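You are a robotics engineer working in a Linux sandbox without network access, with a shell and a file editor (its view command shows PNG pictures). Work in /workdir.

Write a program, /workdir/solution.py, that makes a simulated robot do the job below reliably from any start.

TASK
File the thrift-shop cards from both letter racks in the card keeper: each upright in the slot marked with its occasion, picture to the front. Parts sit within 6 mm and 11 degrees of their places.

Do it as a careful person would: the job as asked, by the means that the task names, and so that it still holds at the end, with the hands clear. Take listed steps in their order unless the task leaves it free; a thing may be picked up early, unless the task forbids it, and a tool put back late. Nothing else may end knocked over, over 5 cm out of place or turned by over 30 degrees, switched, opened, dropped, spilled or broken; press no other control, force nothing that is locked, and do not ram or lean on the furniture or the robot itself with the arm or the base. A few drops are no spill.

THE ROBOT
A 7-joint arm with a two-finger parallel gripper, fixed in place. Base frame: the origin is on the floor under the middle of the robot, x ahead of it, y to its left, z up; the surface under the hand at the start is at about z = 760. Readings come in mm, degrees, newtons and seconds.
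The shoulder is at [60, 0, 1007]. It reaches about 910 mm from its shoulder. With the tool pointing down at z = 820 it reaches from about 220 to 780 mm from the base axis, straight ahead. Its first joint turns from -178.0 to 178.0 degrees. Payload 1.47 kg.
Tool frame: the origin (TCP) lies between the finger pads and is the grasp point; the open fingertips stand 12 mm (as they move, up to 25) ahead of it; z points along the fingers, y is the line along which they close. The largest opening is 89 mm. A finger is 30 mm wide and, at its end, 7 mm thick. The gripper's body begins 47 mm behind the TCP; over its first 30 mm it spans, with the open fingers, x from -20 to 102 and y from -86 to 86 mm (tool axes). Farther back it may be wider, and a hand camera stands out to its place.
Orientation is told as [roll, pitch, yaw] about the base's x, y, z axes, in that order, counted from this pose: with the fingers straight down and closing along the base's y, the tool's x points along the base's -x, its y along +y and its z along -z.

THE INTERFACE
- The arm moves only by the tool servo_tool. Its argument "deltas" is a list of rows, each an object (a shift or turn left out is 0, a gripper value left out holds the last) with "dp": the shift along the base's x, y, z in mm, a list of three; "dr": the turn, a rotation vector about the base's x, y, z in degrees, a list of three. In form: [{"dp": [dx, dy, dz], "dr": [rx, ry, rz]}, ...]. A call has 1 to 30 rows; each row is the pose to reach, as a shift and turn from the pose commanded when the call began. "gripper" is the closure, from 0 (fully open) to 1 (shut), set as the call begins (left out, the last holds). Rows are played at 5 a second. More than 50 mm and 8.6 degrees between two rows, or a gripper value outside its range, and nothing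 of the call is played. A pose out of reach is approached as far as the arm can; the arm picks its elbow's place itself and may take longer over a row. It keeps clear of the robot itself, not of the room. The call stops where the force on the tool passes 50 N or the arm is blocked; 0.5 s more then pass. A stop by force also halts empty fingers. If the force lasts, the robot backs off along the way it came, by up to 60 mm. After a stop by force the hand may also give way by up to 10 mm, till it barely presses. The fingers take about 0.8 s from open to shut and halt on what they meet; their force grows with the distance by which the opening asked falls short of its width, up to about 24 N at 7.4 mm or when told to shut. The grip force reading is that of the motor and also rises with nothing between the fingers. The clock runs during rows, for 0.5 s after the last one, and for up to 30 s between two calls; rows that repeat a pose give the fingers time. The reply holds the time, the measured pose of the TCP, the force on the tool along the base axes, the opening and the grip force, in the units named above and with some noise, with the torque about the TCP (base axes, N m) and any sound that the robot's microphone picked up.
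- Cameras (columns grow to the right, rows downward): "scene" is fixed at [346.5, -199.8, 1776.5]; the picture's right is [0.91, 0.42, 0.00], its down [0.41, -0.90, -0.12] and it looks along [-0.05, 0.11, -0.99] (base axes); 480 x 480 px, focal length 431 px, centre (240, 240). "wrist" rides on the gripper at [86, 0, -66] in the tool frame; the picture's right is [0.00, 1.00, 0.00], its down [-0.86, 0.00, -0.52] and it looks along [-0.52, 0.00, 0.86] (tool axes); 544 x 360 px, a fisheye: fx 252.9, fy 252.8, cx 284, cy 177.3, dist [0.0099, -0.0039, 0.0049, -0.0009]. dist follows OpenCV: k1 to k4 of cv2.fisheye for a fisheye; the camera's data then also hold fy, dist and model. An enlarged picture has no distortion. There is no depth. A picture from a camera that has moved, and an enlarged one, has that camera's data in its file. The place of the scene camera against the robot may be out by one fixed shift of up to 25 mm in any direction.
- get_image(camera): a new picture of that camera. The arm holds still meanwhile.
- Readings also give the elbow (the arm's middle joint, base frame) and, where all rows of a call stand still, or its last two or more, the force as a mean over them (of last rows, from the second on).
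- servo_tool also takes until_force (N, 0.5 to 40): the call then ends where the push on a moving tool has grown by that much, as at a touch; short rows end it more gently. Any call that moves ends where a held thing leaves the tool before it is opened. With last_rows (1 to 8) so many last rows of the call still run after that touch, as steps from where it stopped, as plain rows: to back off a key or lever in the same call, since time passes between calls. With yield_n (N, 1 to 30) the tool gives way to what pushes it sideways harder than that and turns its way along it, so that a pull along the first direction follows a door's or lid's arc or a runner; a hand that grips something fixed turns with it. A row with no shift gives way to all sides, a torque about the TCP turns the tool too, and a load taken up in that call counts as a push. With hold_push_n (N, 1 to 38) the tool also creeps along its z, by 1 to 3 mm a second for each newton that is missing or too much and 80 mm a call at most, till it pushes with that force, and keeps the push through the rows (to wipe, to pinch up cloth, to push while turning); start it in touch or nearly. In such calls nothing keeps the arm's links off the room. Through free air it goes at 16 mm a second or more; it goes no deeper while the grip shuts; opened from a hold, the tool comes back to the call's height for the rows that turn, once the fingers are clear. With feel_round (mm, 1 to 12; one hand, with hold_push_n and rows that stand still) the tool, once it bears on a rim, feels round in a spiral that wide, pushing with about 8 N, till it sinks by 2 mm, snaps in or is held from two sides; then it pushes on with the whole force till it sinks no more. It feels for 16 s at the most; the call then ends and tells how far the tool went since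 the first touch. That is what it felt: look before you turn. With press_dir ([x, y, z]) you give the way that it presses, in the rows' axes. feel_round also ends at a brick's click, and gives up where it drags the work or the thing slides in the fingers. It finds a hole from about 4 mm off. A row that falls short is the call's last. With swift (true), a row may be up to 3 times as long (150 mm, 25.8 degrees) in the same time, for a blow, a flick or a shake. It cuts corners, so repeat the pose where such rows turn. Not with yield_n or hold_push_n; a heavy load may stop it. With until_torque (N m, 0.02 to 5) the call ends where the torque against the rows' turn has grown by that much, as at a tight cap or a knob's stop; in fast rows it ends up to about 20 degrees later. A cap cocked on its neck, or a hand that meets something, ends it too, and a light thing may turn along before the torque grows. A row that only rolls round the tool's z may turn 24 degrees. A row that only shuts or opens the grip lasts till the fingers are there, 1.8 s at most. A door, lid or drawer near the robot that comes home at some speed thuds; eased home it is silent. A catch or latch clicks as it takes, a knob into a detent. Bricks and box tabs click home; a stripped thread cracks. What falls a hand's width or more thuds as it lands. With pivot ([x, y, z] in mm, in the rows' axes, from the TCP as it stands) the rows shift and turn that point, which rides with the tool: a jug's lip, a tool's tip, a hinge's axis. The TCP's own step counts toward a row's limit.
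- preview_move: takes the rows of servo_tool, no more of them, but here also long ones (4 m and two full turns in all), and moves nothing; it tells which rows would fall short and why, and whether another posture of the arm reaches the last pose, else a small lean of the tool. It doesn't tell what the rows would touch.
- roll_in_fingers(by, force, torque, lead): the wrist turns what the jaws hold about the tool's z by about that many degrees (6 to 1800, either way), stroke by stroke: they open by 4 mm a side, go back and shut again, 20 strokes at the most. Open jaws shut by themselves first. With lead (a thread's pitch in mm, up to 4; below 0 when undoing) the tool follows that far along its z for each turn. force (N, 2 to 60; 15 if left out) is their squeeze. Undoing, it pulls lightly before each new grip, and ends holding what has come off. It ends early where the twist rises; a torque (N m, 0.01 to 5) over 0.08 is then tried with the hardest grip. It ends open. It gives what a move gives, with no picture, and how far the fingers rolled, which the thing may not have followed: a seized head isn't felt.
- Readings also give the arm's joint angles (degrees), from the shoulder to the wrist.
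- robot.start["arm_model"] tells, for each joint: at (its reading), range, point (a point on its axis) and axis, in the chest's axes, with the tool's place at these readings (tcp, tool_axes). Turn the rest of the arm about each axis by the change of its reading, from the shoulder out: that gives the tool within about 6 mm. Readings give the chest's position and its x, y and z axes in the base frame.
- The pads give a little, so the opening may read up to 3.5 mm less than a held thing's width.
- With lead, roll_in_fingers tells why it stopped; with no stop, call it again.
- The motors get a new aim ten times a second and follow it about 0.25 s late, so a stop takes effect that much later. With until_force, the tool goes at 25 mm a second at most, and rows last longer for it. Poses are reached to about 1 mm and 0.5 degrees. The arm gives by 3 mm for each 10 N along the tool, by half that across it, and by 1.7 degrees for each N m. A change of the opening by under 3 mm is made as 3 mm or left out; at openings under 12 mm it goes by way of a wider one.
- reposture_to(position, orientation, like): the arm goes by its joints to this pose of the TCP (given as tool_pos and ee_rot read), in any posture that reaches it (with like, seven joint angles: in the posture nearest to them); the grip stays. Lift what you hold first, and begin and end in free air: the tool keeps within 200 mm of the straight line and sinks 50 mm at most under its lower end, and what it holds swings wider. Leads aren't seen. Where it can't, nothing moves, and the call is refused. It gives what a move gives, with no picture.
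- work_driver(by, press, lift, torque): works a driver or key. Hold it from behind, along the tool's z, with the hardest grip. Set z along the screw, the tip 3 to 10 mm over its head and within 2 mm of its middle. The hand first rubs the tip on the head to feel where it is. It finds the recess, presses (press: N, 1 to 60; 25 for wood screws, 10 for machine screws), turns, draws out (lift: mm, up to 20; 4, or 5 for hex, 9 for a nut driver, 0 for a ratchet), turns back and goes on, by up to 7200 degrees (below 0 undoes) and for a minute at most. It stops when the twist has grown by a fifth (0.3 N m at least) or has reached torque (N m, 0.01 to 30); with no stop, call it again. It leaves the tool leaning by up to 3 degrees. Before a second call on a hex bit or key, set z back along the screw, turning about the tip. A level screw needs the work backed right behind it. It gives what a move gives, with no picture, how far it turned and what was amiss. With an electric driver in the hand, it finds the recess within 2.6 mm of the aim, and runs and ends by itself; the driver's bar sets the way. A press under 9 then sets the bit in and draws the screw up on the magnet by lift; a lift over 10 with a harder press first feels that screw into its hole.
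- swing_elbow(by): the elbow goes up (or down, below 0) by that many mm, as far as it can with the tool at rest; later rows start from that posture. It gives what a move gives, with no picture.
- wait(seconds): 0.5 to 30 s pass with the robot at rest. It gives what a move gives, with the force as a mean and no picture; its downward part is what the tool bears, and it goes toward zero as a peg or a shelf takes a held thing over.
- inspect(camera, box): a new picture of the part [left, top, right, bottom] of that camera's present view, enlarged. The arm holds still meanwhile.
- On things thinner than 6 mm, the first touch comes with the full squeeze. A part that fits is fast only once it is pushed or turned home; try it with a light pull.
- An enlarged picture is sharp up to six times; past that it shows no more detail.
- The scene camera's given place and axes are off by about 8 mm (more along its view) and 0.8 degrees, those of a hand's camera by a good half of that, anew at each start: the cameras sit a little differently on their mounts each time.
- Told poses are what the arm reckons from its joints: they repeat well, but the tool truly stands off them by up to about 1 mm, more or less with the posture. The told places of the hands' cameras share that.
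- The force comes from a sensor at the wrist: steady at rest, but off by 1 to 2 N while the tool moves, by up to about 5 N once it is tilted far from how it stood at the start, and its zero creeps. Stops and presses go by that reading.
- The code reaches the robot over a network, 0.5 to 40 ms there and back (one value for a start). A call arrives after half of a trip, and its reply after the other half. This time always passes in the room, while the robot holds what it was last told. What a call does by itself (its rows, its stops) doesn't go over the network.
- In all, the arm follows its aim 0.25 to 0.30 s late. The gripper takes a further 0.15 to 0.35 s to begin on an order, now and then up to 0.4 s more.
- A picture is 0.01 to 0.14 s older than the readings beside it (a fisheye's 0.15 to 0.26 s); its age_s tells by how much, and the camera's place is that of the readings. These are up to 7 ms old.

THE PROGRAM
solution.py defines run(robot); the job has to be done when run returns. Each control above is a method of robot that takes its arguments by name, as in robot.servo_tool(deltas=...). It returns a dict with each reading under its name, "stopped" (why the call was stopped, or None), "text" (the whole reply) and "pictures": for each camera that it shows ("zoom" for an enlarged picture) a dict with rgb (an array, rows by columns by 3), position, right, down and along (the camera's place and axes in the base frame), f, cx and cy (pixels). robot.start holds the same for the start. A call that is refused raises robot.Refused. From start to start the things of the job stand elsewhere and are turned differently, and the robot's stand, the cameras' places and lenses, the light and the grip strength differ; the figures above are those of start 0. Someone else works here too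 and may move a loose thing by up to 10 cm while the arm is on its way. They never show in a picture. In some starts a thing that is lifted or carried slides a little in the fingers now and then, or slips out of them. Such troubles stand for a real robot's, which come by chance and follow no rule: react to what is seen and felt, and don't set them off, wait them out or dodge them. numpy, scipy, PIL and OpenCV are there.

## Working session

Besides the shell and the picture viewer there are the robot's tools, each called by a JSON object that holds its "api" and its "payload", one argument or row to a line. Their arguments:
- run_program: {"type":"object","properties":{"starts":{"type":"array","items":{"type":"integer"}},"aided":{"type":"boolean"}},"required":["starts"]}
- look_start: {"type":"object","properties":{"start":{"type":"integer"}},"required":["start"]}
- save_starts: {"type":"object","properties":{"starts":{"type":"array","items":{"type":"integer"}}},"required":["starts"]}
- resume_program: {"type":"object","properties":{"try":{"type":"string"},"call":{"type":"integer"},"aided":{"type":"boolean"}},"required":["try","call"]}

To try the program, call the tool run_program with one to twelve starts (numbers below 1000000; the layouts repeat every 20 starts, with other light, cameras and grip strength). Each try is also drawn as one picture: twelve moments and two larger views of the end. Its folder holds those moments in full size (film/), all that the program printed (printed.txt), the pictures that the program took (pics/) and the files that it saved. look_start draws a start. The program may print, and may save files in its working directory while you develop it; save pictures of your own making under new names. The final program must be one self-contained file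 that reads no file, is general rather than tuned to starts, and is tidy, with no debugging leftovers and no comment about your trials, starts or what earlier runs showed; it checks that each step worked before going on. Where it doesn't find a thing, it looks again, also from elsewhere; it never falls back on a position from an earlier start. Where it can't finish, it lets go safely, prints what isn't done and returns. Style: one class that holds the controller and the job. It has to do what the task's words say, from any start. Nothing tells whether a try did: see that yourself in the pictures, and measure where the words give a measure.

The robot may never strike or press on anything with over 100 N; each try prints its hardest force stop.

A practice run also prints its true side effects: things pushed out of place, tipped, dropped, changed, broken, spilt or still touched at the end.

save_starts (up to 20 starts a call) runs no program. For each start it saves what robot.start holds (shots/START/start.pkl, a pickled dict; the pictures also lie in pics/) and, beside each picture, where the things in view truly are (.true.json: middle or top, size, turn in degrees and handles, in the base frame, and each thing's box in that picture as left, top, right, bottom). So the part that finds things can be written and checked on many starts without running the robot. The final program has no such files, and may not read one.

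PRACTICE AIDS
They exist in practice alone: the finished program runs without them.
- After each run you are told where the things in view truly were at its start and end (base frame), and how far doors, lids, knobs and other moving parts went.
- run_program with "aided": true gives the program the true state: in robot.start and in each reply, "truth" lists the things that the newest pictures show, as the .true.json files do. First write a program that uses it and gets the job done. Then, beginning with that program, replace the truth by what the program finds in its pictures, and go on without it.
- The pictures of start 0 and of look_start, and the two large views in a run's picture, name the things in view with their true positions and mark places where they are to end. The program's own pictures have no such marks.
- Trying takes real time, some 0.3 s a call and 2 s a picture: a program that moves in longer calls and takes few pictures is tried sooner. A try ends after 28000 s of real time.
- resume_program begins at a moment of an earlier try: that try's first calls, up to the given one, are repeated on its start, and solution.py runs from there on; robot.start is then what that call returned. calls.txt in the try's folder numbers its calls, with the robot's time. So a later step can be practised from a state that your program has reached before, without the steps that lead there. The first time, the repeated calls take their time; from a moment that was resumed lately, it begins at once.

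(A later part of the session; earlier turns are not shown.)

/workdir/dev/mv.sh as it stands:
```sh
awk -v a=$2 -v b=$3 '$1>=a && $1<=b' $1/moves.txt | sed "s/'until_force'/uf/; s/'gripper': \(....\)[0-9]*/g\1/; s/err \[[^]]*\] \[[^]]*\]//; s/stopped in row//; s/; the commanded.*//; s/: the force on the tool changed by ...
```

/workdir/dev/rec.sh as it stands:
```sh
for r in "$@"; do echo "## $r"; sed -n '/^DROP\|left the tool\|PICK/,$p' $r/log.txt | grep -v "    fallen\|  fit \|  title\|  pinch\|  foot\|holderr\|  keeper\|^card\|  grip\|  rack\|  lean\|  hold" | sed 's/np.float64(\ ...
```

```bash
cd /workdir; bash dev/rec.sh runs/018_*
```

```text
## runs/018_start41
DROP 3 new home leg 1 3 8 time 162.1
  FILED new home False [ -9.  197.5] 90 [791.0, 793.0] bias None
find_fallen new home 169.5 [ 460.85   37.86 1105.07]
  FALLEN new home true [ 36.8  143.75  -0.37] 90 err [-0.87  0.8  -0.4 ] 90.0
    plan {'merit': 7.0, 'angle': 30, 'depth': 24, 'room': 5.2, 'scoop': 45} 45 [524.17  -8.2  768.07  -0.02]
    depth [2.08]
find_fallen new home 276.5 [ 527.69 -102.99  918.6 ]
  FALLEN new home true [ 50.85 -31.24  38.63] 109 err None None
find_fallen new home 327.3 [515.65 105.82 792.87]
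  FALLEN new home true [ 50.85 -31.24  38.63] 109 err [-68.01 280.02  16.69] 5.7
RETRIEVE new home False 381.4
done 2 384.8
## runs/018_start47
DROP 1 wedding leg 1 6 8 time 62.9
  FILED wedding False [  -5.4  -106.24] 90 [792.0, 793.0] bias None
find_fallen wedding 70.1 [ 342.96  406.92 1105.01]
  FALLEN wedding true [ 39.88 -53.98  -0.31] 90 err [-0.81 -0.19 -0.19] 90.0
    shove [14.27 14.01  0.  ] [ True]
  STOP 125.6 [380.4, 319.6, 815.8] {'until_force': 1.5}  9
find_fallen wedding 131.5 [434.   371.73 792.81]
  FALLEN wedding true [ 51.9  -53.25  -0.31] 90 err [-0.81 -0.76 -0.05] 90.0
    plan {'merit': 6.6, 'angle': 75, 'depth': 24, 'room': 4.6, 'scoop': 45} 45 [304.5  424.28 768.01  44.88]
    depth [1.27]
find_fallen wedding 227.3 [303.61 430.84 960.07]
  FALLEN wedding true [ 35.99 109.35  -0.31] 90 err [-0.81  2.52 -0.28] 90.0
    shove [-78.69 -76.86  -0.  ] [ True]
  STOP 312.0 [354.8, 521.8, 815.7] {'until_force': 1.5}  9
find_fallen wedding 324.6 [314.4  483.04 792.81]
  FALLEN wedding true [-77.15 110.52  -0.31] 90 err [-0.81 -0.57  0.6 ] 90.0
    plan {'merit': 7.4, 'angle': -90, 'depth': 16, 'room': 7.9, 'scoop': 45} 45 [283.24 403.11 768.01  44.88]
  STOP 418.0 [324.7, 362.4, 854.8] {'until_force': 2.5}  15
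    depth [9.41]
find_fallen wedding 426.0 [348.83 341.7  886.61]
  FALLEN wedding true [-38.92  90.81  45.69] 60 err [ 0.03 -0.48 -0.3 ] 59.5
    plan {'merit': 11.9, 'angle': -60, 'depth': 33, 'room': 7.7, 'scoop': 0} 45 [304.5  424.28 768.01  44.88]
    depth [-0.68]
find_fallen wedding 515.3 [308.96 425.22 942.04]
  FALLEN wedding true [-9.92 84.5  40.69] 67 err [-0.04  1.23 -0.67] 67.0
    plan {'merit': 11.9, 'angle': -75, 'depth': 33, 'room': 9.0, 'scoop': 0} 45 [452.07 361.12 768.01  44.88]
    depth [0.24]
find_fallen wedding 617.8 [408.44 409.43 880.79]
  FALLEN wedding true [ 50.55 -84.37  41.69] 67 err [ 0.12 -1.67 -0.17] 66.9
    plan {'merit': 11.9, 'angle': -75, 'depth': 33, 'room': 9.9, 'scoop': 0} 45 [325.76 445.45 768.01  44.88]
    depth [-1.3]
find_fallen wedding 718.2 [379.21 396.16 872.47]
  FALLEN wedding true [20.48 86.69 41.69] 66 err [ 0.24  0.29 -0.68] 65.4
    plan {'merit': 11.9, 'angle': -75, 'depth': 33, 'room': 10.0, 'scoop': 0} 45 [357.33 328.71 768.01  44.88]
    depth [-0.27]
find_fallen wedding 811.7 [395.52 295.09 895.62]
  FALLEN wedding true [-39.39 -20.21  41.69] 66 err [-0.03 -0.24  0.49] 65.9
    plan {'merit': 11.9, 'angle': -75, 'depth': 33, 'room': 10.0, 'scoop': 0} 45 [261.98 381.95 768.01  44.88]
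    depth [0.19]
find_fallen wedding 896.0 [269.26 380.   939.42]
  FALLEN wedding true [-69.31  82.96  40.69] 68 err [ 0.58 -0.29  0.12] 67.6
    plan {'merit': 11.9, 'angle': -75, 'depth': 24, 'room': 10.0, 'scoop': 0} 45 [336.07 307.54 768.01  44.88]
    depth [0.23]
find_fallen wedding 984.5 [351.92 297.01 940.47]
  FALLEN wedding true [-69.09 -18.86  42.69] 65 err [-0.01 -0.31 -0.38] 64.9
    plan {'merit': 11.9, 'angle': -75, 'depth': 33, 'room': 10.0, 'scoop': 0} 45 [378.59 349.88 768.01  44.88]
    depth [-0.64]
find_fallen wedding 1068.2 [385.87 347.94 938.59]
  FALLEN wedding true [ -9.68 -24.39  40.69] 68 err [-0.49 -1.01  0.33] 68.2
    plan {'merit': 11.9, 'angle': -75, 'depth': 33, 'room': 10.0, 'scoop': 0} 45 [421.1  392.21 768.01  44.88]
    depth [0.55]
RETRIEVE wedding False 1155.2
done 0 1156.4
## runs/018_start50
DROP 5 get-well leg 0 2 3 time 252.2
  FILED get-well False [ -81.47 -315.54] 100 [788.0, 811.0] bias None
find_fallen get-well 260.6 [ 623.34  271.29 1105.18]
  FALLEN get-well true [ -67.72 -262.33    6.52] 100 err [ 1.   -0.75 -0.46] 99.7
    shove [ 14.83 -13.42  -0.  ] [ True]
  STOP 317.1 [536.4, 258.3, 821.6] {'until_force': 1.5}  10
find_fallen get-well 324.0 [577.75 219.71 800.07]
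  FALLEN get-well true [ -66.33 -286.37    6.52] 100 err [ 0.68 -0.99 -1.01] 99.7
    plan {'merit': 5.8, 'angle': 75, 'depth': 16, 'room': 4.5, 'scoop': 45} 45 [481.19 390.   768.18  45.08]
  STOP 384.9 [609.0, 124.3, 816.3] {'until_force': 3}  7
  PICK failed 388.4
find_fallen get-well 390.6 [596.32 204.01 799.85]
  STOP 392.4 [630.4, 126.7, 1084.5] {'gripper': 0.0} None
  STOP 393.2 [630.4, 127.8, 1084.5] {'gripper': 0.0} None
  STOP 393.9 [630.5, 127.9, 1084.8] {'gripper': 0.0} None
  STOP 395.7 [622.0, 136.9, 1084.7] {'gripper': 0.0} None
  STOP 396.6 [610.9, 152.3, 1083.7] {'gripper': 0.0} None
  FALLEN get-well true [ -66.33 -286.37    6.52] 100 err [ 0.69 -0.62 -1.19] 99.2
    plan {'merit': 6.4, 'angle': 75, 'depth': 16, 'room': 4.7, 'scoop': 45} 45 [544.74 453.73 768.18  45.08]
  STOP 459.8 [609.3, 124.6, 815.7] {'until_force': 3}  7
  PICK failed 463.2
find_fallen get-well 466.5 [596.17 204.39 799.87]
  STOP 468.1 [631.5, 130.7, 1084.0] {'gripper': 0.0} None
  STOP 468.8 [630.1, 131.8, 1083.2] {'gripper': 0.0} None
  STOP 469.6 [629.5, 134.1, 1082.9] {'gripper': 0.0} None
  STOP 471.8 [617.1, 148.7, 1082.5] {'gripper': 0.0} None
  FALLEN get-well true [ -65.63 -285.66    6.52] 100 err [ 0.99 -0.47 -1.02] 99.5
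    plan {'merit': 6.5, 'angle': 90, 'depth': 11, 'room': 4.9, 'scoop': 45} 60 [392.93 478.02 768.18  45.08]
  STOP 534.3 [619.0, 139.6, 816.6] {'until_force': 3}  8
  PICK failed 537.8
find_fallen get-well 539.9 [595.92 205.31 800.14]
  STOP 541.7 [646.5, 164.1, 1084.4] {'gripper': 0.0} None
  STOP 542.4 [645.5, 168.9, 1084.7] {'gripper': 0.0} None
  STOP 543.1 [645.4, 172.7, 1084.0] {'gripper': 0.0} None
  FALLEN get-well true [ -65.62 -282.83    6.52] 100 err [ 1.17 -0.84 -1.07] 99.8
    plan {'merit': 4.9, 'angle': 75, 'depth': 11, 'room': 4.9, 'scoop': 45} 45 [481.19 390.   768.18  45.08]
  STOP 607.8 [648.2, 171.7, 824.5] {'until_force': 3}  8
  PICK failed 611.3
find_fallen get-well 613.4 [594.2  207.05 800.33]
  STOP 615.3 [661.3, 164.8, 1084.3] {'gripper': 0.0} None
  STOP 616.0 [660.2, 165.9, 1083.3] {'gripper': 0.0} None
  STOP 616.8 [658.8, 166.3, 1082.4] {'gripper': 0.0} None
  STOP 617.6 [652.5, 171.0, 1082.2] {'gripper': 0.0} None
  STOP 618.3 [647.0, 174.0, 1081.0] {'gripper': 0.0} None
  STOP 619.1 [640.1, 178.5, 1081.0] {'gripper': 0.0} None
  STOP 620.0 [638.6, 178.6, 1080.1] {'gripper': 0.0} None
  STOP 620.7 [636.9, 179.9, 1079.6] {'gripper': 0.0} None
  STOP 621.5 [635.9, 179.4, 1079.7] {'gripper': 0.0} None
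  STOP 622.3 [634.6, 178.8, 1078.9] {'gripper': 0.0} None
  STOP 623.0 [634.7, 178.6, 1077.6] {'gripper': 0.0} None
  STOP 623.7 [633.0, 178.1, 1077.4] {'gripper': 0.0} None
  STOP 624.5 [631.7, 176.9, 1076.7] {'gripper': 0.0} None
  STOP 625.3 [628.8, 174.0, 1076.5] {'gripper': 0.0} None
  STOP 626.0 [626.2, 171.8, 1075.1] {'gripper': 0.0} None
  FALLEN get-well true [ -64.91 -282.13    6.52] 100 err [ 0.76 -0.6  -1.12] 99.7
    plan {'merit': 5.0, 'angle': 105, 'depth': 11, 'room': 4.5, 'scoop': 45} 60 [392.93 478.02 768.18  45.08]
  STOP 680.1 [601.9, 122.0, 813.1] {'until_force': 3}  8
  PICK failed 683.6
find_fallen get-well 685.7 [594.1  208.32 799.94]
  FALLEN get-well true [ -64.91 -282.13    6.52] 100 err [ 0.94  0.   -1.13] 99.8
    shove [ 14.75 -13.51  -0.  ] [ True]
  STOP 746.0 [552.3, 246.9, 821.3] {'until_force': 1.5}  11
find_fallen get-well 753.0 [593.65 208.71 800.12]
  FALLEN get-well true [ -63.54 -307.59    6.52] 100 err [ 1.14 -0.25 -0.56] 99.2
    plan {'merit': 8.0, 'angle': 90, 'depth': 24, 'room': 7.2, 'scoop': 45} 45 [481.19 390.   768.18  45.08]
  STOP 816.7 [632.1, 129.1, 818.4] {'until_force': 3}  7
  PICK failed 820.2
find_fallen get-well 822.3 [612.42 191.11 800.21]
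  STOP 824.1 [661.0, 154.2, 1086.0] {'gripper': 0.0} None
  STOP 824.8 [659.7, 155.8, 1085.4] {'gripper': 0.0} None
  STOP 825.5 [658.5, 160.9, 1084.7] {'gripper': 0.0} None
  FALLEN get-well true [ -62.82 -299.81    6.52] 100 err [ 0.92 -1.13 -0.41] 99.5
    plan {'merit': 7.4, 'angle': 45, 'depth': 33, 'room': 4.6, 'scoop': 45} 45 [513.67 484.71 768.18  45.08]
  STOP 883.6 [635.7, 137.1, 824.5] {'until_force': 3}  4
  PICK failed 887.1
find_fallen get-well 889.2 [607.98 196.39 799.98]
  FALLEN get-well true [ -61.4  -298.4     6.52] 100 err [ 0.95  0.23 -0.76] 99.5
    plan {'merit': 7.4, 'angle': 90, 'depth': 16, 'room': 5.9, 'scoop': 45} 45 [406.84 464.14 768.18  45.08]
  STOP 950.4 [626.3, 135.2, 816.7] {'until_force': 3}  8
  PICK failed 953.8
find_fallen get-well 956.0 [607.24 199.59 800.06]
  STOP 957.8 [653.5, 158.5, 1086.5] {'gripper': 0.0} None
  STOP 958.8 [652.9, 163.4, 1086.4] {'gripper': 0.0} None
  STOP 959.6 [653.1, 169.3, 1085.6] {'gripper': 0.0} None
  FALLEN get-well true [ -60.68 -290.62    6.52] 100 err [ 0.78 -0.75 -0.73] 99.8
    plan {'merit': 5.7, 'angle': 45, 'depth': 24, 'room': 5.2, 'scoop': 45} 45 [544.74 453.73 768.18  45.08]
  STOP 1014.0 [648.8, 160.7, 826.3] {'until_force': 3}  6
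  PICK failed 1017.4
find_fallen get-well 1019.6 [602.94 204.86 799.9 ]
  STOP 1048.4 [675.0, 319.6, 996.9] {'gripper': 0.0} None
  STOP 1049.1 [675.0, 319.5, 996.9] {'gripper': 0.0} None
  STOP 1049.9 [676.1, 320.3, 995.9] {'gripper': 0.0} None
  FALLEN get-well true [ -59.27 -289.21    6.52] 100 err [ 0.22 -0.64 -1.18] 100.2
    plan {'merit': 6.4, 'angle': 90, 'depth': 11, 'room': 5.0, 'scoop': 45} 45 [513.67 484.71 768.18  45.08]
  STOP 1081.2 [650.8, 168.3, 822.1] {'until_force': 3}  8
  PICK failed 1084.6
RETRIEVE get-well False 1086.8
done 4 1087.9
## runs/018_start52
DROP 5 new baby leg 2 0 3 time 274.5
  FILED new baby False [45.92 69.83] 90 [760.0, 799.0] bias None
find_fallen new baby 281.8 [ 520.91  427.82 1104.85]
  FALLEN new baby true [120.76 121.59 -13.52] 90 err [-0.16  0.08  0.53] 89.5
    plan {'merit': 6.6, 'angle': -90, 'depth': 11, 'room': 5.4, 'scoop': 30} 45 [571.87 340.61 768.22  45.01]
  PICK failed 351.8
find_fallen new baby 354.0 [507.62 554.37 779.18]
  FALLEN new baby true [124.29 122.3  -13.52] 90 err [-0.28  1.07  0.13] 89.8
    plan {'merit': 6.8, 'angle': -105, 'depth': 16, 'room': 7.6, 'scoop': 30} 60 [526.14 471.17 768.22  45.01]
  PICK failed 423.9
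find_fallen new baby 426.1 [509.31 556.52 779.73]
  FALLEN new baby true [129.24 123.   -14.52] 90 err [-0.26  0.73  0.43] 90.1
    plan {'merit': 6.4, 'angle': -105, 'depth': 11, 'room': 5.6, 'scoop': 30} 60 [554.73 357.75 768.22  45.01]
  PICK failed 494.3
find_fallen new baby 496.4 [512.29 560.97 778.53]
  FALLEN new baby true [132.07 123.   -14.52] 91 err [1.3  0.95 0.54] 90.2
    plan {'merit': 6.5, 'angle': -105, 'depth': 11, 'room': 5.1, 'scoop': 30} 60 [554.73 357.75 768.22  45.01]
  STOP 569.9 [523.7, 388.0, 1083.3] {}  8: the held thing left the tool
find_fallen new baby 575.0 [ 542.26  362.28 1115.22]
  STOP 607.7 [667.6, 547.3, 1001.5] {}  14: the arm was blocked (forearm on something outside)
  STOP 610.3 [686.9, 569.3, 1022.1] {}  4: the arm was blocked (forearm on something outside)
  STOP 612.2 [710.0, 579.4, 1043.0] {}  4: the arm was blocked (forearm on something outside)
  STOP 614.2 [723.2, 592.9, 1018.4] {'gripper': 0.0} None
  STOP 617.8 [738.9, 600.8, 998.2] {'gripper': 0.0} None
  STOP 618.7 [739.0, 600.9, 997.2] {'gripper': 0.0} None
  FALLEN new baby true [203.46 -34.69 -24.52] 86 err [0.46 0.12 0.23] 85.7
RETRIEVE new baby False 628.0
done 4 634.0
## runs/018_start53
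DROP 11 valentine leg 1 8 9 time 560.8
  FILED valentine False [ 0.86 28.46] 21 [792.0, 912.0] bias None
find_fallen valentine 568.1 [ 428.7   321.91 1105.12]
  FALLEN valentine true [-14.56 -23.12  59.58] 21 err [ 0.43 -0.63  0.06] 21.8
    plan {'merit': 8.0, 'angle': 0, 'depth': 11, 'room': 2.9, 'scoop': 0} 0 [430.48 298.93 768.12  45.04]
    depth [-0.37]
  FILED valentine True [2.27 0.17] 2 [768.0, 895.0] bias None
RETRIEVE valentine True 656.0
done 11 658.1
## runs/018_start54
  STOP 247.6 [493.7, 126.9, 950.1] {'until_force': 3}  10: the held thing left the tool
  PICK failed 251.4
    depth [-0.79]
  FILED new baby True [ 2.  -0.5] 1 [768.0, 895.0] bias None
    depth [0.23]
  FILED valentine True [2.  0.5] 1 [768.0, 895.0] bias None
DROP 7 wedding leg 2 0 2 time 391.6
  FILED wedding False [18.  -1.5] 27 [792.0, 906.0] bias None
find_fallen wedding 398.8 [ 525.17  -87.18 1105.12]
  FALLEN wedding true [62.83 50.72 56.58] 27 err [-0.48  0.42 -2.  ] 26.0
    plan {'merit': 7.0, 'angle': -45, 'depth': 33, 'room': 1.5, 'scoop': 0} 45 [525.22 -65.24 768.12  -0.13]
  STOP 491.2 [524.7, -92.1, 896.2] {'until_force': 2.5}  7
    depth [25.09]
  STOP 504.9 [525.6, -88.4, 896.1] {'until_force': 2.5}  7
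    depth [25.04]
  STOP 518.6 [524.8, -95.4, 896.2] {'until_force': 2.5}  7
    depth [25.14]
  STOP 532.4 [526.0, -85.3, 896.0] {'until_force': 2.5}  7
    depth [24.94]
  STOP 546.1 [524.9, -98.3, 896.5] {'until_force': 2.5}  7
    depth [25.39]
  STOP 562.4 [525.1, -91.5, 896.2] {'until_force': 2.5}  7
    depth [25.23]
  STOP 565.0 [525.7, -91.7, 896.1] {'until_force': 2.5}  5
find_fallen wedding 570.6 [525.46 -91.78 941.1 ]
  FALLEN wedding true [ 23.63 138.63   2.58] 98 err [ 1.08  0.79 -0.06] 96.4
    plan {'merit': 7.1, 'angle': -75, 'depth': 24, 'room': 4.5, 'scoop': 45} 45 [525.22 -65.24 768.12  -0.13]
  STOP 633.5 [450.0, 41.0, 797.2] {'until_force': 3}  11
  PICK failed 637.0
find_fallen wedding 639.3 [503.25  -1.36 793.95]
  FALLEN wedding true [ 23.63 138.63   2.58] 98 err [-0.7   0.53 -0.13] 98.3
    plan {'merit': 7.1, 'angle': -75, 'depth': 24, 'room': 4.2, 'scoop': 45} 45 [525.22 -65.24 768.12  -0.13]
  STOP 700.4 [449.3, 41.0, 797.0] {'until_force': 3}  11
  PICK failed 703.9
find_fallen wedding 706.2 [503.52  -1.14 795.73]
  FALLEN wedding true [ 23.63 138.63   2.58] 98 err [-1.16  0.7  -0.04] 98.0
    plan {'merit': 6.9, 'angle': -75, 'depth': 24, 'room': 4.2, 'scoop': 45} 45 [525.22 -65.24 768.12  -0.13]
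  STOP 790.8 [525.6, -46.5, 945.3] {'until_force': 2.5}  4
    depth [30.73]
  STOP 803.9 [525.1, -43.4, 945.4] {'until_force': 2.5}  4
    depth [30.79]
  STOP 817.0 [525.6, -49.4, 945.6] {'until_force': 2.5}  4
    depth [30.89]
  STOP 830.2 [525.3, -39.3, 945.5] {'until_force': 2.5}  4
    depth [31.]
  STOP 841.9 [525.8, -52.3, 951.9] {'until_force': 3}  11
    depth [37.23]
  STOP 855.7 [495.1, -45.6, 951.6] {'until_force': 3}  11
    depth [36.99]
  STOP 858.4 [494.8, -45.5, 951.5] {'until_force': 2.5}  5
find_fallen wedding 863.7 [494.76 -68.   990.47]
  FALLEN wedding true [ 49.55 174.69  16.58] 89 err [-0.08  0.45  0.69] 89.3
    plan {'merit': 9.1, 'angle': -75, 'depth': 24, 'room': 10.0, 'scoop': 30} 45 [ 495.12 -109.05  768.12   -0.13]
  STOP 950.4 [495.5, -91.5, 911.8] {'until_force': 2.5}  3
    depth [32.8]
  STOP 963.3 [495.5, -88.0, 912.2] {'until_force': 2.5}  3
    depth [33.17]
  STOP 976.4 [495.2, -94.1, 910.6] {'until_force': 2.5}  4
    depth [31.63]
  STOP 989.6 [495.5, -84.7, 910.0] {'until_force': 2.5}  4
    depth [31.07]
  STOP 1005.5 [495.9, -97.0, 893.7] {'until_force': 2.5}  12
    depth [14.7]
  STOP 1020.9 [494.8, -90.9, 912.0] {'until_force': 2.5}  3
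    depth [33.1]
  STOP 1023.6 [495.5, -90.7, 911.9] {'until_force': 2.5}  5
find_fallen wedding 1029.2 [495.81 -68.13 950.83]
  FALLEN wedding true [ 14.05 -45.39  35.58] 106 err None None
find_fallen wedding 1073.0 [529.79  35.8  809.09]
  FALLEN wedding true [ 14.05 -45.39  35.58] 106 err None None
find_fallen wedding 1116.7 [ 480.06 -139.57  792.42]
  FALLEN wedding true [ 14.05 -45.39  35.58] 106 err None None
RETRIEVE wedding False 1159.8
done 6 1161.8
```

```bash
cd /workdir
bash dev/mv.sh runs/018_start52 596 612 190; echo; bash dev/mv.sh runs/018_start50 388 398 190; echo;  bash dev/mv.sh runs/018_start47 545 606 190 | awk 'NR%3==1'; for n in 41 54; do sed -n '/^find_fallen.* \(276.5\|1029.2\)/,/FALLEN/p' runs/018_start$n/log.txt; done
```

```text
607.7 18 {} [667.6, 547.3, 1001.5] [-85.8, 2.2, 132.1]  [0.0, -0.3, 0.2] 88.8 [30.1, 57.0, 22.6, 80.1, 3.4, -41.3, 66.6] 676  14: the arm was blocked (forearm on something outside)
610.3 10 {} [686.9, 569.3, 1022.1] [-96.4, 1.5, 132.1]  [-0.1, -0.6, 0.0] 88.8 [17.4, 98.8, 102.4, 64.7, -14.4, -37.8, -5.1] 676  4: the arm was blocked (forearm on something outside)

388.4 8 {} [623.1, 93.6, 846.2] [-46.9, 9.7, -147.1]  [0.2, -0.1, -0.3] 21.1 [1.4, 46.6, -11.6, 76.6, 46.7, 90.5, -59.9] 572 None
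390.6 8 {} [622.7, 93.9, 1083.8] [-43.5, 17.8, -146.1]  [0.5, -0.1, -0.1] 21.1 [-2.6, 31.3, -9.2, 64.3, 46.7, 105.3, -48.1] 600 None
392.4 22 {g0.0} [630.4, 126.7, 1084.5] [-33.6, 14.2, -126.5]  [0.0, 0.0, -0.4] 88.4 [-0.8, 54.3, -4.6, 20.6, 38.7, 122.9, -45.5] 631 None
393.2 19 {g0.0} [630.4, 127.8, 1084.5] [-33.6, 14.2, -126.5]  [0.0, 0.1, -0.2] 88.4 [-0.7, 54.2, -4.5, 20.8, 38.6, 122.7, -45.4] 631 None
393.9 19 {g0.0} [630.5, 127.9, 1084.8] [-33.2, 14.4, -125.9]  [0.3, 0.0, -0.5] 88.4 [-0.4, 53.5, -4.9, 21.9, 38.4, 122.3, -46.5] 631 None
395.7 17 {g0.0} [622.0, 136.9, 1084.7] [-30.8, 13.6, -120.4]  [-0.5, -0.7, 0.2] 88.4 [-3.0, 52.3, 16.6, 23.9, 18.4, 120.6, -46.7] 571 None
396.6 16 {g0.0} [610.9, 152.3, 1083.7] [-27.2, 12.1, -112.0]  [0.0, 0.1, -0.9] 88.4 [-0.9, 52.7, 24.8, 22.3, 7.4, 122.3, -50.4] 571 None

548.4 9 {g0.0} [426.3, 522.9, 989.7] [-0.2, 0.1, -45.1]  [1.3, 0.9, 0.5] 88.8 [81.8, 43.5, -48.1, 62.5, 31.0, 86.0, -94.6] 608 None
553.8 6 {g0.0} [220.7, 402.9, 990.0] [-0.2, 0.1, -45.1]  [1.1, 0.9, 0.4] 88.8 [121.8, -12.0, -50.0, 121.1, -9.7, 67.1, -58.7] 426 None
567.1 4 {gnp.float64(0.8876404494382022)} [345.4, 393.3, 1083.8] [-0.2, -8.3, 134.9]  [0.8, 1.4, 0.6] 8.8 [87.7, 0.5, -37.9, 97.8, 8.7, 80.9, 93.6] 517 None
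579.9 4 {} [335.5, 392.3, 851.7] [-0.2, -8.3, 134.9]  [0.6, 0.7, 0.7] 8.8 [90.4, 13.1, -39.5, 124.8, 23.2, 46.2, 80.6] 409 None
586.5 7 {} [335.3, 392.1, 1084.1] [-0.2, -8.4, 134.9]  [0.9, 0.5, 0.5] 0.8 [88.9, -1.3, -37.6, 99.5, 7.6, 80.5, 95.3] 511 None
595.8 3 {} [421.9, 390.4, 1017.4] [-0.2, -29.9, -45.1]  [1.2, 1.0, 0.7] 0.8 [81.5, 16.5, -25.9, 93.0, -22.5, 79.3, -73.1] 529 None
find_fallen new home 276.5 [ 527.69 -102.99  918.6 ]
    fallen [436.93 -91.06 856.44] [0.4] [0.21]
    fallen [528.22  54.64 788.17] [0.26] [0.25]
    fallen [463.17 -95.46 795.11] [0.3] [0.]
    fallen [449.76 -76.81 794.5 ] [0.31] [0.07]
    fallen [481.17 -76.29 790.21] [0.39] [0.02]
    fallen [437.25 -91.54 858.41] [0.24] [0.13]
    fallen [526.07  53.49 789.68] [0.22] [0.15]
  FALLEN new home true [ 50.85 -31.24  38.63] 109 err None None
find_fallen wedding 1029.2 [495.81 -68.13 950.83]
    fallen [514.96 -28.35 788.47] [0.26] [0.23]
    fallen [463.16 -86.66 851.9 ] [0.33] [0.22]
    fallen [ 493.7  -183.77  830.33] [0.31] [0.14]
    fallen [462.54 -86.5  856.49] [0.32] [0.31]
    fallen [412.2  -86.65 855.57] [0.27] [0.17]
    fallen [461.97 -86.34 852.33] [0.12] [0.22]
    fallen [461.61 -86.69 854.94] [0.09] [0.21]
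  FALLEN wedding true [ 14.05 -45.39  35.58] 106 err None None
```

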